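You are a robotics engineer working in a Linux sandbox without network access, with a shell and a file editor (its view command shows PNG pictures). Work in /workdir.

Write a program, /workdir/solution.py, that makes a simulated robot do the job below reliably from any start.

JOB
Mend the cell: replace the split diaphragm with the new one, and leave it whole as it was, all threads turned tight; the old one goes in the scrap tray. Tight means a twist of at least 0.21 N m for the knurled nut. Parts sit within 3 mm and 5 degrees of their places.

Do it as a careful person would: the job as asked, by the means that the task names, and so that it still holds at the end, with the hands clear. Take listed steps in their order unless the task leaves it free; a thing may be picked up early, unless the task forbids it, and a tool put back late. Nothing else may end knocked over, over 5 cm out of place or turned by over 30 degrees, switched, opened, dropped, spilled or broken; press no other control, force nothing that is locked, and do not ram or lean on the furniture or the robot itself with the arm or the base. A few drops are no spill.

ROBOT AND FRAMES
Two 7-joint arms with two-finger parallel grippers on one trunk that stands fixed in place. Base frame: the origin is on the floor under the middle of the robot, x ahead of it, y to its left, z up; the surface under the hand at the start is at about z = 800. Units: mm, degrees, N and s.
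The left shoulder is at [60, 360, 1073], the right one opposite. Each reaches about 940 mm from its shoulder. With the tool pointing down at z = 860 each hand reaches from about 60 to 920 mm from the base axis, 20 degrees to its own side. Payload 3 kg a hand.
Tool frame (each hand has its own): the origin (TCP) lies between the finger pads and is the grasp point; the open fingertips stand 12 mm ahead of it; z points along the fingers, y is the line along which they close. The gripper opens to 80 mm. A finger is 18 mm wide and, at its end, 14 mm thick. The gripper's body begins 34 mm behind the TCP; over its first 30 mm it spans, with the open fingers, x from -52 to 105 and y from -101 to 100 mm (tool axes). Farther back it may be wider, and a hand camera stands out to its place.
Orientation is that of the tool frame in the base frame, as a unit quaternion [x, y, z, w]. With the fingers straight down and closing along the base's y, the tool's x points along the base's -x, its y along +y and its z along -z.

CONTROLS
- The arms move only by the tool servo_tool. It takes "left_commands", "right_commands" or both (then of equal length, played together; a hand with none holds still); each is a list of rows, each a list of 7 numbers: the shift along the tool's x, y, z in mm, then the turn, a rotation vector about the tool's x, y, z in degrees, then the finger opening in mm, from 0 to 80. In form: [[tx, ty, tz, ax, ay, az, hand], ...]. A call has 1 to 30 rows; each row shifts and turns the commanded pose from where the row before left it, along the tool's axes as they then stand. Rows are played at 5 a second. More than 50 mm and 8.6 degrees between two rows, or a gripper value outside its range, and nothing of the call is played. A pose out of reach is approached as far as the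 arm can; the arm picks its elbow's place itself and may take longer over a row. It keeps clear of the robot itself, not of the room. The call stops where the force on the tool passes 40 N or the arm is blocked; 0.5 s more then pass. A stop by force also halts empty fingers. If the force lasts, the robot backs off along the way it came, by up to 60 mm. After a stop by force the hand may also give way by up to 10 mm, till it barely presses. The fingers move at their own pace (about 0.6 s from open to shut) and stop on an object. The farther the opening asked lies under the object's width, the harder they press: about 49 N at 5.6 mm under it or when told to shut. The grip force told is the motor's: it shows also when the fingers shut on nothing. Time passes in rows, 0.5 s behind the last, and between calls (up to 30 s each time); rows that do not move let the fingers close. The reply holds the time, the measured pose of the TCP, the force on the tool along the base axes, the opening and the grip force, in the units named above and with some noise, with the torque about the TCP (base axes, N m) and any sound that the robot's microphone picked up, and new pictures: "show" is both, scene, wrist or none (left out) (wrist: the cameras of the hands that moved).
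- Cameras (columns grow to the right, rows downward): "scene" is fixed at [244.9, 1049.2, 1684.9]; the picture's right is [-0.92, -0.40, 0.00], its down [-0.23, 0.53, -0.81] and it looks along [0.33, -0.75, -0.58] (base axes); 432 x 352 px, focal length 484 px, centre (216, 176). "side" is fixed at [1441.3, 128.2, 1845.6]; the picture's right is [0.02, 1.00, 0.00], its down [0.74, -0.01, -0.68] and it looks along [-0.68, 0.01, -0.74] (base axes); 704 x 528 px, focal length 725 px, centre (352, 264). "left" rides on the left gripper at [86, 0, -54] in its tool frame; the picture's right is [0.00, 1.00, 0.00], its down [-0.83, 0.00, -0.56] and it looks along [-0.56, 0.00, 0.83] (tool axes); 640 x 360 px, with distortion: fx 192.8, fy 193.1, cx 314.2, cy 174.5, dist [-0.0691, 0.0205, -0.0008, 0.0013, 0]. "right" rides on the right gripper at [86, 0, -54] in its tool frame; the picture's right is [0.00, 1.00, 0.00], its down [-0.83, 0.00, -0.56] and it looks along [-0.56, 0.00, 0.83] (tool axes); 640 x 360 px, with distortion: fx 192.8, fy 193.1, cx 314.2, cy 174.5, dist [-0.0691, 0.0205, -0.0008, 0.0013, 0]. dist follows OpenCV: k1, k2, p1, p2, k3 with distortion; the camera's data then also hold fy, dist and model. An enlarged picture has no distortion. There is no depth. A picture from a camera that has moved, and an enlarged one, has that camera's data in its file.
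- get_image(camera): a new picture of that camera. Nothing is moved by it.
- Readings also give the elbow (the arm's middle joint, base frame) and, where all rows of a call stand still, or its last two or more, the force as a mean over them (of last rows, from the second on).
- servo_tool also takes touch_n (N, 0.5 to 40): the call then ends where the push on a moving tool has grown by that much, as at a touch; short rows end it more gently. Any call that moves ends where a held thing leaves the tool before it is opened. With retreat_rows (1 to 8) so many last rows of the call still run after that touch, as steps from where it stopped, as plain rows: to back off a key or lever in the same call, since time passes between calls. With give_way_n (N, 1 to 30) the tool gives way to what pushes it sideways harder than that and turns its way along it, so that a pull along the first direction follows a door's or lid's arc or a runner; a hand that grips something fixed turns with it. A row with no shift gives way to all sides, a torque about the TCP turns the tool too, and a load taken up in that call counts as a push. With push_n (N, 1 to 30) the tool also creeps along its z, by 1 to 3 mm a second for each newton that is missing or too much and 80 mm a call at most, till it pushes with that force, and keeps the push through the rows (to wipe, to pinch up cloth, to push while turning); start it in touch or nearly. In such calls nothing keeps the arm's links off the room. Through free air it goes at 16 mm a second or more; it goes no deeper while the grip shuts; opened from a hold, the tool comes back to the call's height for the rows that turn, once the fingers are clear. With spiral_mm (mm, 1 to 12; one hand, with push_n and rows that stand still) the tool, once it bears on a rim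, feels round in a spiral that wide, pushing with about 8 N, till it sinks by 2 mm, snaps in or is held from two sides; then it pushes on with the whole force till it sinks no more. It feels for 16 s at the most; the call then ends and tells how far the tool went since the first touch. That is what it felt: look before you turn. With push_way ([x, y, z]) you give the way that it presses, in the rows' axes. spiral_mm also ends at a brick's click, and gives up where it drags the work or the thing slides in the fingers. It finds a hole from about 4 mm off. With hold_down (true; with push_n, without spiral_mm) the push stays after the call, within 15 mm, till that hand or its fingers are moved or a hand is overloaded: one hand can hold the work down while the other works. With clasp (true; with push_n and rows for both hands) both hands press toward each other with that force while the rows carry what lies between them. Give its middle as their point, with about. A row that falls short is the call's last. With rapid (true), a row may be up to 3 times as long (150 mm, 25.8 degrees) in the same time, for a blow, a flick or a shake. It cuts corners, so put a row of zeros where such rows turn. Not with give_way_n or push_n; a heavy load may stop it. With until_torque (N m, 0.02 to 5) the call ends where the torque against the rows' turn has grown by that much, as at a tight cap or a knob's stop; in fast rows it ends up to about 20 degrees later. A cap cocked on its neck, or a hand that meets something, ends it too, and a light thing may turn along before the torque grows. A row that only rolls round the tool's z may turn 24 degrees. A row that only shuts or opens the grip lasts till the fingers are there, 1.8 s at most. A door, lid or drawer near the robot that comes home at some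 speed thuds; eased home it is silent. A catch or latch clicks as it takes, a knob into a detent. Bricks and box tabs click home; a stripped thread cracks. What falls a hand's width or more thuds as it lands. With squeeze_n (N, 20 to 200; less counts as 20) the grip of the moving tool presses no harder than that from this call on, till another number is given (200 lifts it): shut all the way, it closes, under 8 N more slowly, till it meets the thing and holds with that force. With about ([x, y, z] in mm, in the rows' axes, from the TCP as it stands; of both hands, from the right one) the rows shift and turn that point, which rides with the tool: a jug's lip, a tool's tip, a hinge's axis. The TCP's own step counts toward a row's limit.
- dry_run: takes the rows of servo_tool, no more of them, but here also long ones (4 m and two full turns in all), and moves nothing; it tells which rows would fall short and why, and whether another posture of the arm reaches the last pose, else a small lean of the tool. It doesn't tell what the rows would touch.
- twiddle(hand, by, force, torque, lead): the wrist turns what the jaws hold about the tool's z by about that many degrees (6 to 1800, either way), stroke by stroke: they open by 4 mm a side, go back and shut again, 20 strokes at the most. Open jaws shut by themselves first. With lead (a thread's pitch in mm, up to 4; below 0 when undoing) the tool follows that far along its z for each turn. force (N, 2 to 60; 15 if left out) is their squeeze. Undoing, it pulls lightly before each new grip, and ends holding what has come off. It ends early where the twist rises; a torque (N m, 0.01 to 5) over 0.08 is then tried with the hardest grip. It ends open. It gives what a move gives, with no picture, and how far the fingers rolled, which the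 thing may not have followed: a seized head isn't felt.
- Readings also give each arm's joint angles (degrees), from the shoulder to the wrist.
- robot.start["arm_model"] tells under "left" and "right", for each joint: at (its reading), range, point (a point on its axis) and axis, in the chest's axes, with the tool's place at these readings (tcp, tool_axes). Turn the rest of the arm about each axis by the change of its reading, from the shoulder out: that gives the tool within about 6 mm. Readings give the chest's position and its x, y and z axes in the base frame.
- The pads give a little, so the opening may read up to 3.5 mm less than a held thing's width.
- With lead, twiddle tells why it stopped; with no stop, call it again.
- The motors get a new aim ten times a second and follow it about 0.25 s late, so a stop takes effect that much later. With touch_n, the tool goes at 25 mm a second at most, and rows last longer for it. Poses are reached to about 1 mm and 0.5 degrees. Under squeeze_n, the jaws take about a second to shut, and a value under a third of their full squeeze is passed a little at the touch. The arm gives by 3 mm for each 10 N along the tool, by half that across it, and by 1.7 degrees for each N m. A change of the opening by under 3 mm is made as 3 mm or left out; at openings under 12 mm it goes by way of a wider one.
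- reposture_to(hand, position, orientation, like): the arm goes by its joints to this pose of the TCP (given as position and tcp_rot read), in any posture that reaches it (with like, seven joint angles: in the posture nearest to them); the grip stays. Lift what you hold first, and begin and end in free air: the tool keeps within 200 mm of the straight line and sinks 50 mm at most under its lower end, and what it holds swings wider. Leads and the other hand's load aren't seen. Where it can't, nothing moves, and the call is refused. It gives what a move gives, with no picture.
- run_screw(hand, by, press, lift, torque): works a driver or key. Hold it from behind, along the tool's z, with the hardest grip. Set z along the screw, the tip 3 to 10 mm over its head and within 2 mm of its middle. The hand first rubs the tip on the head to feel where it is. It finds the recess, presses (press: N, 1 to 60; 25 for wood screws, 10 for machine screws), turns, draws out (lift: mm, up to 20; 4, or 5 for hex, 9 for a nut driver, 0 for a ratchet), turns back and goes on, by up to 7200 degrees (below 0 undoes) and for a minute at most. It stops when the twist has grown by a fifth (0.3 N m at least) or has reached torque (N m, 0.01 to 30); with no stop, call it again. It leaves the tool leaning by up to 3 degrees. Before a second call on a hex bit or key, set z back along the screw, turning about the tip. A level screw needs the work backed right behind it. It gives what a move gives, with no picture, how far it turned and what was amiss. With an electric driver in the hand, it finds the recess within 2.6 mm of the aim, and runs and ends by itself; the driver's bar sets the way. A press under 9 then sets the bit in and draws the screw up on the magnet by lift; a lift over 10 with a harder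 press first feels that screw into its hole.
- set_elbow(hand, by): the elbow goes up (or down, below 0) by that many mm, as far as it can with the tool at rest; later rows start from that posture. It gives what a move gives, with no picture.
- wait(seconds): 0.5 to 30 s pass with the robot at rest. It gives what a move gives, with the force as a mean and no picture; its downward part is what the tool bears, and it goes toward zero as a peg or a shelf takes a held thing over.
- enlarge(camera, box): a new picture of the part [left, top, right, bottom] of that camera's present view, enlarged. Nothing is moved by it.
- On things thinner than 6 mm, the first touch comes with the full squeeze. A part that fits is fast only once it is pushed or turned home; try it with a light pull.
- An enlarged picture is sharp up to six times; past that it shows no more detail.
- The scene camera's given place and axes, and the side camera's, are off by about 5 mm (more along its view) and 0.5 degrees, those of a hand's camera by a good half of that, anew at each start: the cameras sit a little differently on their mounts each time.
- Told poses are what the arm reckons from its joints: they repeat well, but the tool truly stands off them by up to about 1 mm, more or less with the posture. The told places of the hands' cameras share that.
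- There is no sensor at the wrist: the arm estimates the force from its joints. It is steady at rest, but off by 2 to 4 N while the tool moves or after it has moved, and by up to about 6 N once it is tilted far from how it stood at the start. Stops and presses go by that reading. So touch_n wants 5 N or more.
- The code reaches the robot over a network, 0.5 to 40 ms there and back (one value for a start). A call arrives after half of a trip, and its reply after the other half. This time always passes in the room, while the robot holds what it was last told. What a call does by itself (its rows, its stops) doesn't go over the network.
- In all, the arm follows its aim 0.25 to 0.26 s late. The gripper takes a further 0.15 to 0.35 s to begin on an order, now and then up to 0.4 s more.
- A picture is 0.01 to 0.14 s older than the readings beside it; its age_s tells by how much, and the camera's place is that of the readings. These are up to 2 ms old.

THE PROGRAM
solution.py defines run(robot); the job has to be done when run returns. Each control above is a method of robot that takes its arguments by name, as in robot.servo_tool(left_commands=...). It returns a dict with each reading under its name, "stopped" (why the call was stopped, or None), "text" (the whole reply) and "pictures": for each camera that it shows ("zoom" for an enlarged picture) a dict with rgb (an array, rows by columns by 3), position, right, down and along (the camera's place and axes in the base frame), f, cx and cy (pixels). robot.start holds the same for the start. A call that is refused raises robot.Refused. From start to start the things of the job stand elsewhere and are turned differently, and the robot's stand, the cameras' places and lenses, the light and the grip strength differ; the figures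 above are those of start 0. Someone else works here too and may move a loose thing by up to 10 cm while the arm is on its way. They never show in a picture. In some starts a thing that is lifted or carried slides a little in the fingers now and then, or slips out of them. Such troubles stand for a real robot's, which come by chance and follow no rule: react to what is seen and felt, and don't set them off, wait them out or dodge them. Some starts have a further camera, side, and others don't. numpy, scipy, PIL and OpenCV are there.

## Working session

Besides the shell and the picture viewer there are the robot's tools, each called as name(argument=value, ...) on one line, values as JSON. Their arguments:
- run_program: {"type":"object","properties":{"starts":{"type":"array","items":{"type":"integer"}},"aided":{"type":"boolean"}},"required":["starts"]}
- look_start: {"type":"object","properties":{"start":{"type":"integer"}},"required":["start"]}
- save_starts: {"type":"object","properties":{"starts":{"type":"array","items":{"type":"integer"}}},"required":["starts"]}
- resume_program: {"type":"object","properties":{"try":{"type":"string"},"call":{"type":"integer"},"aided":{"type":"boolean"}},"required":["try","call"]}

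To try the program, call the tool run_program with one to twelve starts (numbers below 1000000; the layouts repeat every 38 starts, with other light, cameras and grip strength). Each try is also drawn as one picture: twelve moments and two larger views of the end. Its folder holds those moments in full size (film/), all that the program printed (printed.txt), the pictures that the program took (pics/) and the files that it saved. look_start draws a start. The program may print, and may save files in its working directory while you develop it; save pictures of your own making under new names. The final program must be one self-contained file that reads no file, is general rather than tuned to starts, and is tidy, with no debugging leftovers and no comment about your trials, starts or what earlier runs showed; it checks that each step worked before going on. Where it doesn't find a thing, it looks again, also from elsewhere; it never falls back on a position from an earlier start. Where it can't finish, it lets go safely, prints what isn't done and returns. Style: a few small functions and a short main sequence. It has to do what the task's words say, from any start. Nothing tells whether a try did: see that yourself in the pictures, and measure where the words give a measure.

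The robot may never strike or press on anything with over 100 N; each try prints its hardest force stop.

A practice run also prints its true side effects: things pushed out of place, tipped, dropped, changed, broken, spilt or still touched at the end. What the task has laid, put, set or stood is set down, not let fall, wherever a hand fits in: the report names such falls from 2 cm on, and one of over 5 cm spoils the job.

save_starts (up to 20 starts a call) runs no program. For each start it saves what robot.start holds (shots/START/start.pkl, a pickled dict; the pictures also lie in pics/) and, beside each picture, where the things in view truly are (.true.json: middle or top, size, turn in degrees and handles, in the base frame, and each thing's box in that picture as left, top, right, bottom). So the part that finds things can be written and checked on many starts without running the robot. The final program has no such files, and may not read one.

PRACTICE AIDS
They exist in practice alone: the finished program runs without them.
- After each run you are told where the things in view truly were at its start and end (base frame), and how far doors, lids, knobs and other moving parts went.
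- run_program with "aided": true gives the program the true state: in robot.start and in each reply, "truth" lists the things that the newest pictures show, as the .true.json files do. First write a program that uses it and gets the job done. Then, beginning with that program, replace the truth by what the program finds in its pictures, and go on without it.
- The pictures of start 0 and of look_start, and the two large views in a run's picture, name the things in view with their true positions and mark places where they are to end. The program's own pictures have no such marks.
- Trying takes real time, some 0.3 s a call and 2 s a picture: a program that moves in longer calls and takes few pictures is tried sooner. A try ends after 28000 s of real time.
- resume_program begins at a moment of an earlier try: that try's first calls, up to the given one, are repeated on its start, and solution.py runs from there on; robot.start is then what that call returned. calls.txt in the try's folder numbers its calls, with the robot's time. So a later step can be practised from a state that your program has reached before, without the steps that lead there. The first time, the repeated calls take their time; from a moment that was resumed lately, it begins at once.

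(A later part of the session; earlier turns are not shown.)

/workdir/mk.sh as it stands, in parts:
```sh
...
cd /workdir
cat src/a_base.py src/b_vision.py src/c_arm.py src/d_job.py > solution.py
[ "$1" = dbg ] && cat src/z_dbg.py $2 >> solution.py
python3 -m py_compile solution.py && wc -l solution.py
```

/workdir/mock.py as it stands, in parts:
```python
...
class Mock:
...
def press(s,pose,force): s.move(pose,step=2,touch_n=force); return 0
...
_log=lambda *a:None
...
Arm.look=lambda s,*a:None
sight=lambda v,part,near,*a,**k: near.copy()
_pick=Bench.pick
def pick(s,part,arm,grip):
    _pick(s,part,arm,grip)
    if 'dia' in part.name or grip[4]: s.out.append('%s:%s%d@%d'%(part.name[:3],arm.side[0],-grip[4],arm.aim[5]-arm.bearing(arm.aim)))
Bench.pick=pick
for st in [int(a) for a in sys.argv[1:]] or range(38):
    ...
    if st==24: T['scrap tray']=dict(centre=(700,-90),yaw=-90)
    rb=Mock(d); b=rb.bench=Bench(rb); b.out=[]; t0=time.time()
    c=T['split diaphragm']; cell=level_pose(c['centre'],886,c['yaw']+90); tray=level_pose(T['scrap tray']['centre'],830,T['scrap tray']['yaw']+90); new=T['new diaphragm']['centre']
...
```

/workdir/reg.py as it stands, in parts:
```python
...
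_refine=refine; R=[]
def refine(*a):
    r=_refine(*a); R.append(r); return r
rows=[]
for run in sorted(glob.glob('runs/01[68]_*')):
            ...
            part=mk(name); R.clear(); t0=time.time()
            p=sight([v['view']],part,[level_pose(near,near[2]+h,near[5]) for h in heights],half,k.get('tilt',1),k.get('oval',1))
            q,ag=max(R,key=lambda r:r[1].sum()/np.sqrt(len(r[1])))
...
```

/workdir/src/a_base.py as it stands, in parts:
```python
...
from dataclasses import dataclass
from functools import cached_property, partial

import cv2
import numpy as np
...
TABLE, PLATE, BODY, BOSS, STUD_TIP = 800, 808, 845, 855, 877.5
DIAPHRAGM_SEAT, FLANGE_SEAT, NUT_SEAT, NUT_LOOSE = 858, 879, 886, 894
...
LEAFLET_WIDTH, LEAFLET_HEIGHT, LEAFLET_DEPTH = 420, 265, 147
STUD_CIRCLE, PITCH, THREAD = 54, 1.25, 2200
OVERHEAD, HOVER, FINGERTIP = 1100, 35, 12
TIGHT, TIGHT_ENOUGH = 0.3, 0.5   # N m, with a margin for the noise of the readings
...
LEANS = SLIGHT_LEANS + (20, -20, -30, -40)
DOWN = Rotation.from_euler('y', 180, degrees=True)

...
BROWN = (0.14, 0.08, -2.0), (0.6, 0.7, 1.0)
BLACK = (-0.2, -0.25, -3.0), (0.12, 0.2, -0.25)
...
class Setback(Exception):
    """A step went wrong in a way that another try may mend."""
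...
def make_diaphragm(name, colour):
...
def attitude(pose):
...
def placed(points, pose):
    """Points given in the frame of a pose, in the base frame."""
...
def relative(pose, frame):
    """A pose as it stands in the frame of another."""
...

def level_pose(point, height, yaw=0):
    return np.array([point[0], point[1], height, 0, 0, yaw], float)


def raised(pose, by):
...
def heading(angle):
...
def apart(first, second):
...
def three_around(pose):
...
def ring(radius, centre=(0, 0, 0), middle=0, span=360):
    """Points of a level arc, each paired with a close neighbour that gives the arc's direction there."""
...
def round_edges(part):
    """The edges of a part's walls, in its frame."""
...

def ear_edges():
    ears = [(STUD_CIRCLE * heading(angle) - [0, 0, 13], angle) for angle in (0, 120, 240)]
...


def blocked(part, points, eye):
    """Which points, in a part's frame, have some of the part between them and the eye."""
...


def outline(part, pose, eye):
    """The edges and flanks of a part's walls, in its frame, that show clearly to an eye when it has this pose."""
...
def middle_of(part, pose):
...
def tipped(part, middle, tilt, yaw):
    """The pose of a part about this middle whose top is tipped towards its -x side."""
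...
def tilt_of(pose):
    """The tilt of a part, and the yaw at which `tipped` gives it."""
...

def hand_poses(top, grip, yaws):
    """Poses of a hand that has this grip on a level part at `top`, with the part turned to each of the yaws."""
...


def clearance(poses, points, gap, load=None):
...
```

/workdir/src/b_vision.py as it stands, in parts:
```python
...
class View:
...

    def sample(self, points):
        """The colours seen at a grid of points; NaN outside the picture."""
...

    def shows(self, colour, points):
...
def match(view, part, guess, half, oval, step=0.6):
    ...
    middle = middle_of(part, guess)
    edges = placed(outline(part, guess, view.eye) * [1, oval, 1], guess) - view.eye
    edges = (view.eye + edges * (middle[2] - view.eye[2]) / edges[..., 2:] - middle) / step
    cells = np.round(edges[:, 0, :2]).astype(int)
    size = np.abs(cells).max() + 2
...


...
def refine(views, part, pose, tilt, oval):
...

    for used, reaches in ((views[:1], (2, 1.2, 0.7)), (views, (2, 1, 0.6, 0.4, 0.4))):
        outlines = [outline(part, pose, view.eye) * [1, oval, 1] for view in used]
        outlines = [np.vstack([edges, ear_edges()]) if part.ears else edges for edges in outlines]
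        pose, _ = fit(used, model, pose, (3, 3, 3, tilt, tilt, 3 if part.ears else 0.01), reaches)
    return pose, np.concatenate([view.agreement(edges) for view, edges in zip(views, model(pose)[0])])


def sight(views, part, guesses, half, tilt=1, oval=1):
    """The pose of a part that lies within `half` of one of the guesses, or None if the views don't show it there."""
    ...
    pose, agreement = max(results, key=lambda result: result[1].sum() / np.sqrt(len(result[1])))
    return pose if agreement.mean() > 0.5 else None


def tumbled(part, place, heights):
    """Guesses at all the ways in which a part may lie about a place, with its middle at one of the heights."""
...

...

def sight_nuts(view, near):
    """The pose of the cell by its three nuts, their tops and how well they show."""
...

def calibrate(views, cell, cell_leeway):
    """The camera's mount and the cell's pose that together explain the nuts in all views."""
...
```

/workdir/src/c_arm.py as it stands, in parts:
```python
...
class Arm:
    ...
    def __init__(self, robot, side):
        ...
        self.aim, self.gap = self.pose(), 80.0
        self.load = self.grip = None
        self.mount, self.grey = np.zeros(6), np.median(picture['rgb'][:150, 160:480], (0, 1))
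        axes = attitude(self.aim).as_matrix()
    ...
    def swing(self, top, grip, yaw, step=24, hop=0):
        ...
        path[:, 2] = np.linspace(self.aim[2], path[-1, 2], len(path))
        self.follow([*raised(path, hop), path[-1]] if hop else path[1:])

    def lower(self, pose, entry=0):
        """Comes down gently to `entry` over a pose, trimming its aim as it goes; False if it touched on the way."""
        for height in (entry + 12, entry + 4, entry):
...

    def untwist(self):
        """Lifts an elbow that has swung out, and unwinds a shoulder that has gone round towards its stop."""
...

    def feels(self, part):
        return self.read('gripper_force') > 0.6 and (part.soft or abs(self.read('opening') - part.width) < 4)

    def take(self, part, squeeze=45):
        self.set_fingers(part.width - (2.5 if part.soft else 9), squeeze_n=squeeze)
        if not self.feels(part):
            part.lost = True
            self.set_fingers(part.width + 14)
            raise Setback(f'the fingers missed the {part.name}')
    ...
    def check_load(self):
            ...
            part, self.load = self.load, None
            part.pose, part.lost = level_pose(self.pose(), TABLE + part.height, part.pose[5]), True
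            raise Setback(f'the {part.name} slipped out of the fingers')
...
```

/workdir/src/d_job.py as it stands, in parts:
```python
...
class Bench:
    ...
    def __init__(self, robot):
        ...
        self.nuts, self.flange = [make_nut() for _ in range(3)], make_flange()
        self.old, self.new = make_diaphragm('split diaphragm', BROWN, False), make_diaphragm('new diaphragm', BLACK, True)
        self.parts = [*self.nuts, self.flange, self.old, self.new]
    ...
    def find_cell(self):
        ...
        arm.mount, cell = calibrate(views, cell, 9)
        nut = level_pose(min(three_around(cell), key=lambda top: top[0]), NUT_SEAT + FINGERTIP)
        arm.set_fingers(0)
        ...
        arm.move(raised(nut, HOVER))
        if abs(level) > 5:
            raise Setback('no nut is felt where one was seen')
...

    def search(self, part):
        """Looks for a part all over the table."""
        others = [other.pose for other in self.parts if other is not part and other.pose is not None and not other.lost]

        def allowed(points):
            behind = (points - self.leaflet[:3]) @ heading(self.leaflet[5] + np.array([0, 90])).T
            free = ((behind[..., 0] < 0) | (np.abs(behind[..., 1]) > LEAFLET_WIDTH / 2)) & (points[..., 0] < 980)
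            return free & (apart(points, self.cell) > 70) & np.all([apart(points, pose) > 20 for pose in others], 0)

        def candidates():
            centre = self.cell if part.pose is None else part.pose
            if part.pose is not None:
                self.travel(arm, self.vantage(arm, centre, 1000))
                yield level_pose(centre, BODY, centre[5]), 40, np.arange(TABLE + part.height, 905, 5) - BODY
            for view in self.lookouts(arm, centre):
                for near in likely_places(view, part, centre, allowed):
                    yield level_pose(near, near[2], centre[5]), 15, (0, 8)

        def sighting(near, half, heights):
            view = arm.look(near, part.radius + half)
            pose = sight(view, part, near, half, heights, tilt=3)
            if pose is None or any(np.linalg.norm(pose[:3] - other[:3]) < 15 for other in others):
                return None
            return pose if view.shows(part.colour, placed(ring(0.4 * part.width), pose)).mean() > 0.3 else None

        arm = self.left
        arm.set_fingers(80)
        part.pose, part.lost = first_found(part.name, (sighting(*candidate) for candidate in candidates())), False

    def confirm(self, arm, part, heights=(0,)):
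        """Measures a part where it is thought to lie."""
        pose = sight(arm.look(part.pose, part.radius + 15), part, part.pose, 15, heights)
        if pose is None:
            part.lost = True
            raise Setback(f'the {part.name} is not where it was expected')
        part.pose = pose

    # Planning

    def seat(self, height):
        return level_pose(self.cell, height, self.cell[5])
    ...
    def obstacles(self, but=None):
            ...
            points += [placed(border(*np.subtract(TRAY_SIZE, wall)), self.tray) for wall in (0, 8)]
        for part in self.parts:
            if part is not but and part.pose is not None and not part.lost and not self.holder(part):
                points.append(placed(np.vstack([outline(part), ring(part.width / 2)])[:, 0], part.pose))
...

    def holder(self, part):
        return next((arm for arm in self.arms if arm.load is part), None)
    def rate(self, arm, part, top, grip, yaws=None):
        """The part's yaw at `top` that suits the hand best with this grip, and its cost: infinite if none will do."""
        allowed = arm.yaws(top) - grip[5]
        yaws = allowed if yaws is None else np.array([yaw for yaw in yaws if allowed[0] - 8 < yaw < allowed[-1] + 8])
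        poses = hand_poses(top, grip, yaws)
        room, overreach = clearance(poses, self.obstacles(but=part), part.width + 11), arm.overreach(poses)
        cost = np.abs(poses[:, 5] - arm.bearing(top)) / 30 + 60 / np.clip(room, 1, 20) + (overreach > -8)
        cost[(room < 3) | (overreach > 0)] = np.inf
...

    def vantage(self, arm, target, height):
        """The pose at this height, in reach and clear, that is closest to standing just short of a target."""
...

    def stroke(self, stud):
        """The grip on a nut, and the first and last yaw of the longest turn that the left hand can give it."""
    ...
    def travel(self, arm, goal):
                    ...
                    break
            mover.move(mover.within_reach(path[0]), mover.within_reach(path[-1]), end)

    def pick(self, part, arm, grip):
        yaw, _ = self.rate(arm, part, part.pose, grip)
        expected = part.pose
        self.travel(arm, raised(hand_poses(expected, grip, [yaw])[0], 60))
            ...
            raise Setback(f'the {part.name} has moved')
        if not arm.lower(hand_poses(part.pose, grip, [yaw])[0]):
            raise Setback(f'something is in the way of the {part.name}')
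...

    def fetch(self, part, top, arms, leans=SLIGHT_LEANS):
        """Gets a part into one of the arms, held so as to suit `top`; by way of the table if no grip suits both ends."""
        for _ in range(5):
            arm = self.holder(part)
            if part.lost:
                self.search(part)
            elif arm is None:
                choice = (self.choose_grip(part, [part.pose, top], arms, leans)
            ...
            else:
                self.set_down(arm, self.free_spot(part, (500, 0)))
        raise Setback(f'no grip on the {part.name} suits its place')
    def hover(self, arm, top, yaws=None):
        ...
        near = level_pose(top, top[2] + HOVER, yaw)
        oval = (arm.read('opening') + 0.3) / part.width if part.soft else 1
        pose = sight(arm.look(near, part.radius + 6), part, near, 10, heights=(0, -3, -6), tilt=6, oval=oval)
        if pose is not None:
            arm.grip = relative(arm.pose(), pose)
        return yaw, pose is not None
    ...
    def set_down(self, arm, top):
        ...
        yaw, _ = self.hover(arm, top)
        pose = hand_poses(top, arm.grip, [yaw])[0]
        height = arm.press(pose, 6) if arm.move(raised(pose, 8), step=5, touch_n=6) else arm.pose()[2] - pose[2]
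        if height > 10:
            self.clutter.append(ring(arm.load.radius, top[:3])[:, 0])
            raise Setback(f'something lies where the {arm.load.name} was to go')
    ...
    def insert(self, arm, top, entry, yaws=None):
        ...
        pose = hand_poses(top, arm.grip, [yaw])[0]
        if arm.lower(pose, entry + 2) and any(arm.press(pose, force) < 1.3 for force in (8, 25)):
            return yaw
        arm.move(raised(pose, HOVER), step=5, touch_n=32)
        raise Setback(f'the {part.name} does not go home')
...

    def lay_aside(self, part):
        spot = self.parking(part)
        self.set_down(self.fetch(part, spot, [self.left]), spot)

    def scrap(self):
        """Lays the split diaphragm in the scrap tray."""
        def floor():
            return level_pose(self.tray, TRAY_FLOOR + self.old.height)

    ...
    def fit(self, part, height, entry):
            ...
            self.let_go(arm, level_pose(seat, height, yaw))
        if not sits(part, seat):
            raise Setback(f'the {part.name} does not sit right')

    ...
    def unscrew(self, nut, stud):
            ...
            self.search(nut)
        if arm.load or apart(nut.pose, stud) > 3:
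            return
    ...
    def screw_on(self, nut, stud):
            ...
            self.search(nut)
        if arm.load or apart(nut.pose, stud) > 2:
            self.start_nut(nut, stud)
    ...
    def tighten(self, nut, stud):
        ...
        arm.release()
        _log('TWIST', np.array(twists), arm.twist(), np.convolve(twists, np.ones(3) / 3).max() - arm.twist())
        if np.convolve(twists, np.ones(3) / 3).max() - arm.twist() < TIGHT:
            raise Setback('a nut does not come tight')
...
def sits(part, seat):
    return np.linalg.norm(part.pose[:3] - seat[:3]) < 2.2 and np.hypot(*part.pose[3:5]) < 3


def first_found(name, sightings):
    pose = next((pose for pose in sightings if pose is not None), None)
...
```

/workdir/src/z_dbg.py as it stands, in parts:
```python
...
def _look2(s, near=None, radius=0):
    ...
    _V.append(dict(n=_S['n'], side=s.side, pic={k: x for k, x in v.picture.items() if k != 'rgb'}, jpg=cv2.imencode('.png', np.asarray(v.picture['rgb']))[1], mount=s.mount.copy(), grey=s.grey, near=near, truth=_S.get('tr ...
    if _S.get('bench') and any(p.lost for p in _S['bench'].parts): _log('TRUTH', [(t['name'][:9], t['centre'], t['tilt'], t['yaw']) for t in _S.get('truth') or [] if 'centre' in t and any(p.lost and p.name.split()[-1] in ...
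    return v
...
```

```bash
cd /workdir && python3 - <<'E'
def sub(s, old, new, count=1):
    assert s.count(old) >= 1, old
    return s.replace(old, new) if count is None else s.replace(old, new, count)
def between(s, a, b, new):
    i = s.index(a); j = s.index(b, i)
    return s[:i] + new + s[j:]

a=open('src/a_base.py').read()
a=sub(a,"DOWN = Rot","PITCHES = -20, 48   # how far a hand near the table can lean towards its camera and away from it\nDOWN = Rot")
a=between(a,'def ear_edges','def blocked','''def ear_edges(part):
    edges = [np.empty((0, 2, 3))]
    for angle in (0, 120, 240) if part.ears else ():
        ear = STUD_CIRCLE * heading(angle) - [0, 0, 13]
        edges += [ring(4.7, ear), ring(13.6, ear, angle, 200)]
    return np.vstack(edges)


def body(part, pose):
    """Points on a part that has this pose."""
    return placed(np.vstack([round_edges(part), ear_edges(part)])[:, 0], pose)


''')
a=sub(a,'def level_pose','''def absolute(pose, frame):
    """A pose given in the frame of another, in the base frame."""
    return relative(pose, relative(np.zeros(6), frame))


def level_pose''')
a=sub(a,'def hand_poses','''def tumbled_grip(part, yaw, pitch):
    """For a hand turned thus: its grip on a tumbled part, its pitch to set that down, and how awkward it all is."""
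    x, y, z = attitude(np.r_[0, 0, 0, 0, pitch, yaw]).inv().apply(attitude(part.pose).as_matrix()[:, 2])
    offset = np.array([0, 0, max(3.5, 10.5 * abs(z))]) - 6 * np.array([x, y, z])
    grip = absolute(np.r_[offset, 0, 0, 0], np.r_[0, 0, 0, 0, pitch, 0])
    end = np.clip(-np.arctan2(x, z), *np.radians(PITCHES))
    return grip, np.degrees(end), np.degrees(np.arccos(np.clip([z * np.cos(end) - x * np.sin(end), abs(z)], -1, 1))).sum()


def hand_poses''')
open('src/a_base.py','w').write(a)

b=open('src/b_vision.py').read()
b=sub(b,'''    def sample(self''','''    def cast(self, points, height):
        """Where the lines of sight through the points meet a level plane."""
        return self.eye + (points - self.eye) * (height - self.eye[2]) / (points[..., 2:] - self.eye[2])

    def sample(self''')
b=sub(b,'''    edges = placed(outline(part, guess, view.eye) * [1, oval, 1], guess) - view.eye
    edges = (view.eye + edges * (middle[2] - view.eye[2]) / edges[..., 2:] - middle) / step
''','''    edges = (view.cast(placed(outline(part, guess, view.eye) * [1, oval, 1], guess), middle[2]) - middle) / step
''')
b=between(b,"    for used, reaches in","        pose, _ = fit",'''    for used, reaches in ((views[:1], (1.5, 1, 0.6)), (views, (0.8 * len(views), 0.6, 0.4, 0.4))):
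        outlines = [np.vstack([outline(part, pose, view.eye) * [1, oval, 1], ear_edges(part)]) for view in used]
''')
b=sub(b,"agreement.mean() > 0.5 else","agreement.mean() > 0.42 else")
b=between(b,'def tumbled(','def sight_nuts','''def tumbled(part, place):
    """Guesses at all the ways in which a part may lie about a place."""
    tilts = (0, 12, 25, 40, 56, 72, 90, 108, 130, 155, 180)[:4 if part.ears else 7 if part.soft else None]
    return [tipped(part, raised(place, height), tilt, place[5] + yaw) for height in (-4, 8, 20) for tilt in tilts
            for yaw in np.arange(0, 360, 360 / int(1 + 28 * np.sin(np.radians(tilt))))]


def likely_places(view, part, centre, allowed):
    """The three places, on the table or on the cell, that look most like the part in a wide view."""
    found = []
    for height in (TABLE, BODY + 10):
        points = grid(level_pose(centre, height + part.height), 450, 1.5)
        colour, radius = view.shows(part.colour, points), part.width / 2
        patch = band_mean(colour, points, 0, radius) - band_mean(colour, points, radius + 8, radius + 16) / 2
        score = (0.2 + np.maximum(rim_score(view, points, part.rims), 0)) * (0.1 + patch) * allowed(view, points)
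        found += [(score[apart(points, top) < 1].max(), top) for top in peaks(points, score, 3, 30)]
    found.sort(key=lambda result: -result[0])
    return [level_pose(top, top[2] - part.height / 2, centre[5]) for _, top in found[:3]]


''')
open('src/b_vision.py','w').write(b)

c=open('src/c_arm.py').read()
c=sub(c,"        self.load = self.grip = None\n","        self.load, self.grip = None, np.zeros(6)   # what it holds, and its pose in that part's frame\n")
c=sub(c,'''        self.follow([*raised(path, hop), path[-1]] if hop else path[1:])
''','''        self.follow([*raised(path, hop), path[-1]] if hop else path[1:])
        if not self.load:
            self.aim = (self.aim + self.pose()) / 2
''')
c=sub(c,'''    def untwist(self''','''    def touch_down(self, pose):
        """Goes down to a light touch that is expected at a pose; gives how far over the pose that came."""
        return self.press(pose, 6) if self.move(raised(pose, 8), step=5, touch_n=6) else self.pose()[2] - pose[2]

    def untwist(self''')
c=between(c,'    def feels','        if not self.feels(part):','''    def feels(self, part):
        """Whether the part is between the fingers, as far as they can tell: an eased grip tells nothing."""
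        pressing = self.read('gripper_force') > (1.2 if part.soft else 8) and self.read('opening') < part.width + 4
        return pressing or self.gap > part.width - 5

    def take(self, part, squeeze=45):
        self.set_fingers(part.width - 9, squeeze_n=squeeze)
''')
c=sub(c,"level_pose(self.pose(), TABLE + part.height, part.pose[5]), True","level_pose(self.pose(), TABLE + part.height, self.aim[5] - self.grip[5]), True")
open('src/c_arm.py','w').write(c)

d=open('src/d_job.py').read()
d=sub(d,"make_diaphragm('split diaphragm', BROWN, False), make_diaphragm('new diaphragm', BLACK, True)","make_diaphragm('split diaphragm', BROWN), make_diaphragm('new diaphragm', BLACK)")
d=between(d,"        nut = level_pose(min(three","        if abs(level) > 5","""        level = self.feel(arm, level_pose(min(three_around(cell), key=lambda top: top[0]), NUT_SEAT))
""")
d=between(d,'    def search(self','    # Planning','''    def search(self, part):
        """Looks for a part all over the table and the cell."""
        arm, centre = self.left, self.cell if part.pose is None else part.pose
        twins = [middle_of(other, other.pose) for other in self.resting(but=part) if other.name == part.name]
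        tried = []

        def allowed(view, points):
            behind = (points - self.leaflet[:3]) @ heading(self.leaflet[5] + np.array([0, 90])).T
            free = ((behind[..., 0] < 0) | (np.abs(behind[..., 1]) > LEAFLET_WIDTH / 2)) & (points[..., 0] < 980)
            free &= apart(points, self.cell) < 80 if points[0, 0, 2] > BODY else apart(points, self.cell) > 70
            known = [view.cast(twin, points[0, 0, 2]) for twin in twins]
            known += [place for place in tried if abs(place[2] - points[0, 0, 2]) < 20]
            return free & np.all([apart(points, place) > 18 for place in known], 0)

        def sightings():
            for view in self.lookouts(arm, centre):
                for place in likely_places(view, part, centre, allowed):
                    tried.append(place)
                    pose = self.examine(arm, part, place)
                    if pose is not None and all(np.linalg.norm(middle_of(part, pose) - twin) > 12 for twin in twins):
                        yield pose

        arm.set_fingers(80)
        part.pose, part.lost = first_found(part.name, sightings()), False

    def examine(self, arm, part, place):
        """The pose of a part that lies about a place in any way, from two close views; None if it is not there."""
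        views = []
        for twist in (45, -45):
            self.travel(arm, self.vantage(arm, place, place[2] + 130, twist))
            views.append(arm.look(place, part.radius + 25))
        pose = sight(views, part, tumbled(part, place), 18, tilt=8)
        if pose is not None and views[0].shows(part.colour, placed(ring(0.4 * part.width, (0, 0, -5)), pose)).mean() > 0.3:
            return pose
        return None

    def confirm(self, arm, part, heights=(0,)):
        """Measures a part where it is thought to lie."""
        pose = sight([arm.look(part.pose, part.radius + 15)], part, [raised(part.pose, by) for by in heights], 15)
        if pose is None:
            part.lost = True
            raise Setback(f'the {part.name} is not where it was expected')
        part.pose = pose

    def feel(self, arm, top):
        """How far over `top` the shut fingertips meet something."""
        self.travel(arm, raised(top, FINGERTIP + HOVER))
        arm.set_fingers(0)
        height = arm.touch_down(raised(top, FINGERTIP))
        arm.move(raised(top, FINGERTIP + HOVER))
        return height

''')
d=between(d,"        for part in self.parts:\n            if part is not but","    def holder",'''        return np.vstack(points + [body(part, part.pose) for part in self.resting(but)])

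    def resting(self, but):
        """The parts that lie in known places."""
        return [part for part in self.parts if not (part is but or part.pose is None or part.lost or self.holder(part))]

''')
d=between(d,"        allowed = arm.yaws(top) - grip[5]","        poses = hand_poses(top, grip, yaws)\n        room",'''        allowed = arm.yaws(top) - grip[5]
        yaws = allowed if yaws is None else np.array([yaw for yaw in yaws if allowed[0] - 8 < yaw < allowed[-1] + 8])
        if not len(yaws):
            return 0, np.inf
''')
d=between(d,"    def vantage","    def stroke",'''    def vantage(self, arm, target, height, twist=0):
        """The pose at this height, in reach and clear, that is closest to standing over a target."""
        yaw = arm.bearing(target)
        poses = level_pose(target, height, yaw + twist) - np.arange(0, 500, 10)[:, None] * np.r_[heading(yaw), 0, 0, 0]
        return poses[np.argmax((arm.overreach(poses) < 0) & (clearance(poses, self.obstacles(), 80) > 25))]

    def free_spot(self, part, near, margin=42):
        """The place on the table, with this margin free around the part, that is closest to `near`."""
        points = grid(level_pose(near, TABLE + part.height), 240, 10).reshape(-1, 3)
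        taken = self.obstacles(but=part)
        room = np.array([apart(taken, point).min() for point in points]) - max(part.radius + 20, part.width / 2 + margin)
        cramped = 50 * np.maximum(-room, 0) + 3 * np.maximum(530 - apart(points, self.left.shoulder), 0)
        spot = points[(apart(points, np.asarray(near)) + cramped).argmin()]
        return level_pose(spot, spot[2])

''')
d=sub(d,"mover.within_reach(path[-1]), end)","mover.within_reach(path[-1]), end, step=25 if mover.load else 40)")
d=sub(d,'''    def pick(self, part, arm, grip):
        yaw, _ = self.rate(arm, part, part.pose, grip)
''','''    def pick(self, part, arm, grip, yaws=None):
        """Takes hold of a part and lifts it; gives its pose in the hand."""
        yaw, _ = self.rate(arm, part, part.pose, grip, yaws)
''')
d=between(d,"        if not arm.lower(hand_poses(part.pose","    def fetch",'''        pose = hand_poses(part.pose, grip, [yaw])[0]
        if not arm.lower(pose) and arm.pose()[2] > pose[2] + 3:
            raise Setback(f'something is in the way of the {part.name}')
        arm.take(part)
        arm.grip = relative(arm.pose(), level_pose(part.pose, part.pose[2], part.pose[5] if part.ears else yaw))
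        held = relative(part.pose, arm.pose())
        if not arm.move(raised(arm.aim, HOVER), step=5, touch_n=20):
            arm.release()
            raise Setback(f'the {part.name} does not come free')
        return held

    def stand_up(self, part):
        """Picks a tumbled part up and sets it down as upright as the hand can lean, for it to topple the rest."""
        tilt, facing = tilt_of(part.pose)
        choices = []
        for arm, yaw, pitch in product(self.arms, facing + np.arange(-540, 541, 90 if 20 < tilt < 160 else 30), (*PITCHES, -10, 0, 20)):
            grip, end, awkwardness = tumbled_grip(part, yaw, pitch)
            choices.append((self.rate(arm, part, part.pose, grip, [yaw])[1] + awkwardness / 2, arm, grip, yaw, end))
        cost, arm, grip, yaw, pitch = min(choices, key=lambda choice: choice[0])
        if np.isinf(cost):
            raise Setback(f'no hand gets at the {part.name}')
        held = self.pick(part, arm, grip, [yaw])
        spot = self.free_spot(part, RELAY, 100)
        pose = np.r_[spot[:3], 0, pitch, arm.bearing(spot) - 135]
        pose[2] += TABLE - body(part, absolute(held, pose))[:, 2].min()
        self.travel(arm, raised(pose, HOVER))
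        arm.touch_down(pose)
        arm.release()
        part.pose, part.lost = absolute(held, pose), True
        arm.move(raised(arm.aim, 60), step=10)

''')
d=sub(d,'''        for _ in range(5):
            arm = self.holder(part)
            if part.lost:
                self.search(part)
''','''        for _ in range(12):
            arm = self.holder(part)
            if part.lost:
                self.search(part)
            elif arm is None and tilt_of(part.pose)[0] > 10:
                self.stand_up(part)
''')
d=sub(d,"self.free_spot(part, (500, 0))","self.free_spot(part, RELAY)")
d=between(d,"        oval = (arm.read","        if pose is not None:\n            arm.grip",'''        oval = min(1, (arm.read('opening') + 0.3 + 0.035 * arm.read('gripper_force')) / part.width) if part.soft else 1
        pose = sight([arm.look(near, part.radius + 6)], part, [raised(near, by) for by in (0, -3, -6)], 10, 6, oval)
''')
d=between(d,"        pose = hand_poses(top, arm.grip, [yaw])[0]\n        height = arm.press","            self.clutter.append",'''        if arm.touch_down(hand_poses(top, arm.grip, [yaw])[0]) > 10:
''')
d=between(d,"        if arm.lower(pose, entry + 2) and","        arm.move(raised(pose, HOVER), step=5, touch_n=32)",'''        if arm.lower(pose, entry + 2):
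            if part.soft:
                arm.set_fingers(part.width - 2.5)
            if any(arm.press(pose, force) < 1.3 for force in (8, 25)):
                return yaw
''')
d=between(d,"    def lay_aside","    def scrap",'''    def lay_aside(self, part):
        if part.lost:
            self.search(part)
        if self.holder(part) or apart(part.pose, self.cell) < 100 + part.radius:
            spot = self.parking(part)
            self.set_down(self.fetch(part, spot, [self.left]), spot)

''')
d=sub(d,'''        if not sits(part, seat):
            raise''','''        if part.soft:
            _log('FELT', self.feel(self.left, level_pose(seat, height, self.left.aim[5])), part.pose - seat)
        if not sits(part, seat):
            raise''')
d=sub(d,"        if arm.load or apart(nut.pose, stud) > 3:","        if arm.load or not on_stud(nut, stud):")
d=sub(d,"        if arm.load or apart(nut.pose, stud) > 2:","        if arm.load or not on_stud(nut, stud):")
d=sub(d,"        _log('TWIST', np.array(twists), arm.twist(), np.convolve(twists, np.ones(3) / 3).max() - arm.twist())\n","")
d=sub(d,"def first_found",'''def on_stud(nut, stud):
    return apart(nut.pose, stud) < 3 and tilt_of(nut.pose)[0] < 10


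def first_found''')
d=sub(d,"np.hypot(*part.pose[3:5]) < 3","tilt_of(part.pose)[0] < 3")
open('src/d_job.py','w').write(d)
a=open('src/a_base.py').read()
a=sub(a,"from functools import cached_property, partial\n","from functools import cached_property, partial\nfrom itertools import product\n")
a=sub(a,"OVERHEAD, HOVER","RELAY = 500, 0   # a place on the table that both hands reach\nOVERHEAD, HOVER")
open('src/a_base.py','w').write(a)

z=open('src/z_dbg.py').read()
z=between(z,"def sight(view","def calibrate",'''_refine, _likely = refine, likely_places
def refine(*a):
    r = _refine(*a); _S.setdefault('refined', []).append(r); return r
def likely_places(view, part, *a):
    r = _likely(view, part, *a); _log('LIKELY #%d' % view.n, part.name, [p[:3] for p in r]); return r
def sight(views, part, guesses, *a, **k):
    _S['refined'] = []; r = _sight(views, part, guesses, *a, **k); near = guesses[0]
    R = sorted(_S['refined'], key=lambda f: -f[1].sum() / np.sqrt(len(f[1]))); best = R[0]
    rival = next((f for f in R if abs(attitude(f[0]).as_matrix()[:, 2] @ attitude(best[0]).as_matrix()[:, 2] - 1) > 0.1), None)
    tr = [(t['name'][:9], t['centre'], t['tilt']) for t in _S.get('truth') or [] if 'centre' in t and np.hypot(*(np.array(t['centre'][:2]) - near[:2])) < 35 and part.name.split()[-1] in t['name']]
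    _log('SIGHT #%d' % views[-1].n, part.name, len(views), 'near', near[:3], '->', 'OK' if r is not None else 'NONE', 'mid', middle_of(part, best[0]), 'tilt', tilt_of(best[0]).round(), 'yaw %.0f q %.2f e %.1f' % (best[0][5], best[1].mean(), best[1].sum() / np.sqrt(len(best[1]))),
         'rival %.0f %.1f' % (tilt_of(rival[0])[0], rival[1].sum() / np.sqrt(len(rival[1]))) if rival else '', tr)
    _V[-1]['sights'].append((part.name, [v.n for v in views], guesses if len(guesses) < 9 else guesses[:1], a, k, r, (best[0], best[1].mean())))
    return r
''')
z=sub(z,"(t['name'][:9], t['centre'], t['tilt'], t['yaw']) for t in _S.get('truth') or [] if 'centre' in t and any","(t['name'][:9], t['centre'], t['tilt']) for t in _S.get('truth') or [] if 'centre' in t and any")
z=sub(z,"    if _S.get('bench') and any(","    if near is None and _S.get('bench') and any(")
open('src/z_dbg.py','w').write(z)

m=open('mock.py').read()
m=sub(m,"sight=lambda v,part,near,*a,**k: near.copy()","sight=lambda v,part,g,*a,**k: g[0].copy()")
m=sub(m,"def pick(s,part,arm,grip):\n    _pick(s,part,arm,grip)\n","def pick(s,part,arm,grip,*a):\n    r=_pick(s,part,arm,grip,*a)\n")
m=sub(m,"Bench.pick=pick","    return r\nBench.pick=pick")
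m=sub(m,"rb=Mock(d); b=","rb=Mock(d); b=")
open('mock.py','w').write(m)
E
./mk.sh dbg && python3 mock.py 0 9 20 29 12 2>&1 | cut -c1-260; python3 reg.py | head -16 | cut -c1-200
```

```text
1261 solution.py
0 ok t=383 ['spl:l0@12', 'new:l-6@-53'] [] over -0 leaf 20 ('fit the new diaphragm',) [(-90, 150), (-140, 100), (-20, 150), (-140, 240)] 4s
9 ok t=418 ['spl:r6@24', 'new:r0@0', 'new:l0@0', 'nut:l8@0'] [(8, 120)] over -0 leaf 40 ('find the tray and the new diaphragm',) [(-90, 150), (-140, 100), (-20, 150), (-140, 240)] 5s
20 ok t=382 ['spl:l12@-48', 'new:l0@84'] [] over -1 leaf 8 ('scrap the split diaphragm',) [(-90, 150), (-140, 100), (-20, 150), (-140, 240)] 4s
29 ok t=423 ['spl:l0@12', 'spl:r0@0', 'new:l0@-36'] [] over -0 leaf 12 ('screw a nut on',) [(-90, 150), (-140, 100), (-20, 150), (-140, 240)] 5s
12 ok t=385 ['spl:l0@30', 'new:l0@6'] [] over -27 leaf 9 ('screw a nut on',) [(-60, 150), (-40, 220), (10, 150), (-20, 320)] 4s
('flange', 'confirm', True) 63 agree [0.56 0.59 0.74 0.83 0.85] |d| 50% [0.03 0.02 0.02 0.04 0.02 0.02] 95% [0.06 0.06 0.06 0.11 0.05 0.06] 0.06s
('flange', 'hand', True) 31 agree [0.44 0.54 0.73 0.78 0.79] |d| 50% [0.02 0.02 0.01 0.02 0.01 0.01] 95% [0.06 0.07 0.03 0.15 0.04 0.08] 0.17s
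('flange', 'search', True) 1 agree [0.86 0.86 0.86 0.86 0.86] |d| 50% [0.11 0.06 0.27 0.1  0.05 0.03] 95% [0.11 0.06 0.27 0.1  0.05 0.03] 0.11s
('new diaphragm', 'confirm', False) 5 agree [0.   0.03 0.16 0.48 0.55] |d| 50% [3.72 1.84 0.69 0.04 0.04 0.  ] 95% [20.63 23.72  2.24  0.06  0.17  0.  ] 0.02s
('new diaphragm', 'confirm', True) 45 agree [0.51 0.56 0.89 0.97 0.98] |d| 50% [0.04 0.03 0.13 0.08 0.12 0.  ] 95% [0.84 0.81 0.85 0.31 0.32 0.  ] 0.02s
('new diaphragm', 'hand', True) 24 agree [0.48 0.57 0.87 0.97 0.98] |d| 50% [0.02 0.02 0.03 0.03 0.06 0.  ] 95% [2.91 1.42 2.25 0.95 2.48 0.  ] 0.07s
('new diaphragm', 'search', False) 1 agree [0.31 0.31 0.31 0.31 0.31] |d| 50% [ 1.32 11.53  0.19  0.34  1.7   0.  ] 95% [ 1.32 11.53  0.19  0.34  1.7   0.  ] 0.05s
('new diaphragm', 'search', True) 20 agree [0.29 0.55 0.97 0.98 0.98] |d| 50% [0.71 0.45 2.71 0.7  0.38 0.  ] 95% [3.66 2.81 5.18 2.57 2.05 0.  ] 0.05s
('nut', 'confirm', False) 2 agree [0.53 0.53 0.56 0.58 0.58] |d| 50% [0.88 0.22 1.25 0.34 0.95 0.  ] 95% [1.66 0.34 2.26 0.64 0.96 0.  ] 0.02s
('nut', 'confirm', True) 182 agree [0.5  0.8  0.86 0.92 0.95] |d| 50% [0.03 0.01 0.05 0.08 0.05 0.  ] 95% [0.16 0.11 0.21 0.31 0.19 0.  ] 0.04s
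('nut', 'hand', True) 94 agree [0.46 0.77 0.83 0.87 0.88] |d| 50% [0.05 0.03 0.05 0.04 0.05 0.  ] 95% [0.19 0.19 0.16 0.14 0.14 0.  ] 0.07s
('nut', 'search', False) 72 agree [0.15 0.2  0.32 0.41 0.65] |d| 50% [2.49 1.69 1.52 1.1  1.25 0.  ] 95% [13.44  8.65  8.47  2.92  4.19  0.  ] 0.04s
('nut', 'search', True) 6 agree [0.28 0.38 0.83 0.88 0.89] |d| 50% [1.04 0.86 1.43 0.22 0.37 0.  ] 95% [1.7  1.87 1.9  1.26 1.2  0.  ] 0.05s
('split diaphragm', 'confirm', True) 42 agree [0.71 0.74 0.86 0.91 0.92] |d| 50% [0.05 0.04 0.15 0.12 0.14 0.  ] 95% [0.33 0.36 0.84 0.45 0.77 0.  ] 0.02s
('split diaphragm', 'hand', True) 16 agree [0.88 0.89 0.9  0.94 0.95] |d| 50% [0.03 0.03 0.04 0.02 0.06 0.  ] 95% [0.15 0.16 0.21 0.11 0.25 0.  ] 0.07s
016_start1 26 ('new diaphragm', 'search', True) ag 0.97 q 0.83 [-1.31  1.14  3.93  2.07  1.74  0.  ] [594.08 -92.55 814.9    2.3    1.9   -2.36]Exception ignored on flushing sys.stdout:
BrokenPipeError: [Errno 32] Broken pipe
```

```bash
cd /workdir && python3 reg.py | tail -n +16 | grep -v "search\|flange" | cut -c1-200
```

```text
016_start10 196 ('split diaphragm', 'confirm', True) ag 0.79 q 0.83 [-0.4  -0.46  1.23  0.02  1.22  0.  ] [ 645.84 -263.85  816.01   -0.23    1.51   57.37]
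016_start13 232 ('new diaphragm', 'hand', True) ag 0.48 q 0.59 [ 2.98  1.89  1.28 -1.08  5.44 -0.  ] [705.   103.13 894.7    0.47   3.28  -4.07]
016_start2 223 ('new diaphragm', 'confirm', True) ag 0.55 q 0.59 [ 4.07  0.9  -3.71  0.21  0.18 -0.  ] [759.4  223.19 857.28   0.16   0.07   6.84]
016_start2 226 ('new diaphragm', 'confirm', False) ag 0.55 q 0.54 [-1.9   1.84  2.61  0.04  0.04 -0.  ] [755.48 224.56 861.94   0.1    0.47   6.84]
016_start2 232 ('new diaphragm', 'confirm', True) ag 0.56 q 0.64 [ 0.23 -0.85 -0.25 -0.04 -0.13  0.  ] [758.31 223.26 858.69  -0.04   0.42   6.84]
016_start2 239 ('new diaphragm', 'hand', True) ag 0.56 q 0.86 [ 3.88  1.14 -3.21  0.3  -2.78 -0.  ] [761.57 223.74 892.69   1.77   4.51   6.72]
016_start20 201 ('new diaphragm', 'confirm', True) ag 0.58 q 0.62 [-0.28 -0.66  0.56  0.46 -0.11  0.  ] [682.72 104.99 815.27   0.51  -0.52   2.6 ]
018_start47 387 ('nut', 'confirm', True) ag 0.66 q 0.75 [-1.04  0.33  0.74 -0.58 -1.29  0.  ] [800.57  42.46 889.3   -0.05   0.12  -0.  ]
018_start50 220 ('new diaphragm', 'confirm', True) ag 0.51 q 0.55 [-0.21 -1.39  0.31  0.4   0.08 -0.  ] [639.03  66.28 850.93   0.32   0.26   2.58]
018_start50 227 ('new diaphragm', 'hand', True) ag 0.60 q 0.58 [-2.5   1.47  2.42  0.98  0.75  0.  ] [631.8   64.9  896.13  -2.27   4.64   2.76]
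018_start50 234 ('new diaphragm', 'confirm', True) ag 0.60 q 0.74 [ 1.41  0.08 -1.06 -0.1   0.35 -0.  ] [637.38  66.39 857.34  -0.19   0.41   2.76]
018_start50 237 ('new diaphragm', 'confirm', True) ag 0.58 q 0.68 [ 0.99  0.12 -0.93 -0.2   0.03 -0.  ] [634.69  66.27 859.09  -0.33  -0.31   2.76]
018_start67 211 ('split diaphragm', 'confirm', True) ag 0.71 q 0.91 [-1.94 -1.49  2.26  0.52 -0.41  0.  ] [497.48  -0.26 813.46  -0.05  -0.11 -39.23]
018_start70 77 ('nut', 'confirm', True) ag 0.78 q 0.88 [-2.34  0.69  2.86  0.17  0.19  0.  ] [649.8  250.12 823.07  -0.13   0.23 -16.53]
018_start70 209 ('nut', 'confirm', True) ag 0.80 q 0.93 [-2.34  0.5   2.94  0.06  0.18 -0.  ] [576.7  250.07 823.4    0.25   0.29  -0.  ]
018_start74 268 ('nut', 'hand', True) ag 0.46 q 0.61 [-0.08 -0.2   0.14  0.05  0.13  0.  ] [711.72  14.85 928.92  -0.03   0.    59.06]
018_start74 276 ('nut', 'confirm', False) ag 0.58 q 0.41 [-1.74  0.36 -2.37 -0.    0.92  0.  ] [714.12  13.16 890.33   0.11   0.81   0.  ]
018_start74 306 ('nut', 'confirm', False) ag 0.53 q 0.53 [ 0.03 -0.09  0.12  0.67  0.97  0.  ] [708.7   15.37 886.13   0.58   1.11   0.  ]
018_start74 312 ('nut', 'confirm', True) ag 0.50 q 0.56 [-0.03  0.03  0.09 -0.09  0.42  0.  ] [708.72  15.47 885.98   0.16   0.61   0.  ]
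```

```bash
cd /workdir && python3 - <<'E'
s=open('reg.py').read()
s=s.replace("p=sight([v['view']],part,[level_pose(near,near[2]+h,near[5]) for h in heights],half","""G=[level_pose(near,near[2]+h,near[5]) for h in (heights if len(heights)>1 else (-2,0,2))]
            if k.get('tilt')==6: G=[level_pose(near,near[2]+h,near[5])+[0,0,0,0,t,0] for h in (0,-4) for t in (-8,0,8)]
            p=sight([v['view']],part,G,half""")
open('reg.py','w').write(s)
E
python3 reg.py | grep -v "search\|^0.*flange" | cut -c1-200
```

```text
('flange', 'confirm', True) 63 agree [0.56 0.59 0.74 0.83 0.85] |d| 50% [0.03 0.02 0.02 0.04 0.02 0.01] 95% [0.06 0.06 0.06 0.11 0.05 0.04] 0.17s
('flange', 'hand', True) 31 agree [0.44 0.54 0.73 0.78 0.79] |d| 50% [0.02 0.02 0.01 0.02 0.01 0.01] 95% [0.05 0.05 0.03 0.13 0.04 0.08] 0.34s
('new diaphragm', 'confirm', False) 5 agree [0.06 0.08 0.19 0.54 0.62] |d| 50% [2.45 0.61 1.57 0.09 0.04 0.  ] 95% [21.49 25.22  2.5   0.25  0.2   0.  ] 0.07s
('new diaphragm', 'confirm', True) 45 agree [0.52 0.58 0.89 0.97 0.98] |d| 50% [0.04 0.04 0.13 0.08 0.16 0.  ] 95% [0.97 0.8  0.91 0.33 0.51 0.  ] 0.07s
('new diaphragm', 'hand', True) 24 agree [0.51 0.53 0.87 0.97 0.98] |d| 50% [0.03 0.02 0.04 0.04 0.06 0.  ] 95% [5.83 2.09 4.71 1.37 6.66 0.  ] 0.13s
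('nut', 'confirm', False) 2 agree [0.53 0.54 0.6  0.67 0.68] |d| 50% [1.21 0.51 2.02 0.64 0.59 0.  ] 95% [2.28 0.89 3.73 0.67 0.93 0.  ] 0.07s
('nut', 'confirm', True) 182 agree [0.52 0.81 0.86 0.92 0.95] |d| 50% [0.03 0.01 0.04 0.07 0.05 0.  ] 95% [0.15 0.09 0.21 0.28 0.17 0.  ] 0.07s
('nut', 'hand', True) 94 agree [0.46 0.77 0.83 0.87 0.88] |d| 50% [0.05 0.03 0.05 0.04 0.05 0.  ] 95% [0.19 0.2  0.16 0.13 0.15 0.  ] 0.14s
('split diaphragm', 'confirm', True) 42 agree [0.74 0.75 0.86 0.92 0.92] |d| 50% [0.04 0.05 0.16 0.15 0.16 0.  ] 95% [0.39 0.42 0.76 0.52 0.83 0.  ] 0.07s
('split diaphragm', 'hand', True) 16 agree [0.87 0.89 0.91 0.94 0.95] |d| 50% [0.03 0.03 0.05 0.02 0.05 0.  ] 95% [0.14 0.14 0.21 0.11 0.25 0.  ] 0.13s
016_start10 196 ('split diaphragm', 'confirm', True) ag 0.79 q 0.83 [-0.4  -0.46  1.23  0.02  1.22  0.  ] [ 645.84 -263.85  816.01   -0.23    1.51   57.37]
016_start13 232 ('new diaphragm', 'hand', True) ag 0.52 q 0.59 [-0.36  1.74 -3.17 -0.8  11.4  -0.  ] [701.67 102.98 890.24   0.74   9.23  -4.07]
016_start2 207 ('new diaphragm', 'hand', True) ag 0.59 q 0.97 [ 4.28  0.06 -1.52  0.75  1.15  0.  ] [762.68 223.12 890.15   0.21   1.95   6.81]
016_start2 223 ('new diaphragm', 'confirm', True) ag 0.55 q 0.59 [ 4.07  0.9  -3.71  0.21  0.18 -0.  ] [759.4  223.19 857.28   0.16   0.07   6.84]
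016_start2 226 ('new diaphragm', 'confirm', False) ag 0.62 q 0.54 [ 0.54  0.33 -0.7  -0.03 -0.24 -0.  ] [757.92 223.05 858.63   0.03   0.19   6.84]
016_start2 232 ('new diaphragm', 'confirm', True) ag 0.57 q 0.64 [ 0.58 -1.   -0.63  0.21 -0.2   0.  ] [758.67 223.11 858.31   0.21   0.35   6.84]
016_start2 239 ('new diaphragm', 'hand', True) ag 0.51 q 0.86 [ 5.98 -1.04 -4.98 -1.47 -3.63 -0.  ] [763.67 221.57 890.93  -0.01   3.66   6.72]
016_start20 201 ('new diaphragm', 'confirm', True) ag 0.71 q 0.62 [ 1.02  1.64 -1.77 -0.23  0.84  0.  ] [684.02 107.28 812.95  -0.18   0.43   2.6 ]
018_start47 267 ('new diaphragm', 'hand', True) ag 0.66 q 0.90 [ 0.97 -2.15 -0.83  0.4   0.78 -0.  ] [749.92  41.6  890.62   0.08   1.14 -60.44]
018_start47 387 ('nut', 'confirm', True) ag 0.79 q 0.75 [ 1.71 -0.51 -2.02 -0.35 -1.11 -0.  ] [803.33  41.61 886.54   0.18   0.3   -0.  ]
018_start50 220 ('new diaphragm', 'confirm', True) ag 0.52 q 0.55 [-0.41 -0.39  0.77  0.08  0.54 -0.  ] [638.83  67.29 851.4    0.01   0.71   2.58]
018_start50 227 ('new diaphragm', 'hand', True) ag 0.67 q 0.58 [5.02 1.69 1.66 3.96 7.09 0.  ] [639.32  65.12 895.37   0.7   10.98   2.76]
018_start50 237 ('new diaphragm', 'confirm', True) ag 0.64 q 0.68 [-1.14  0.14  0.95 -0.44 -0.55 -0.  ] [632.56  66.29 860.97  -0.57  -0.89   2.76]
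018_start50 244 ('new diaphragm', 'hand', True) ag 0.63 q 0.94 [  7.25 -10.81  -5.14  -0.24   4.24  -0.  ] [638.79  57.61 887.37   1.71   5.66 -56.97]
018_start74 268 ('nut', 'hand', True) ag 0.46 q 0.61 [-0.08 -0.2   0.14  0.05  0.13  0.  ] [711.72  14.85 928.92  -0.03   0.    59.06]
018_start74 276 ('nut', 'confirm', False) ag 0.68 q 0.41 [-2.39  0.93 -3.92  0.61  0.21  0.  ] [713.47  13.74 888.78   0.73   0.09   0.  ]
018_start74 306 ('nut', 'confirm', False) ag 0.53 q 0.53 [ 0.03 -0.09  0.12  0.67  0.97  0.  ] [708.7   15.37 886.13   0.58   1.11   0.  ]
018_start74 312 ('nut', 'confirm', True) ag 0.52 q 0.56 [ 0.01  0.04  0.05 -0.21  0.56  0.  ] [708.76  15.48 885.95   0.04   0.75   0.  ]
```

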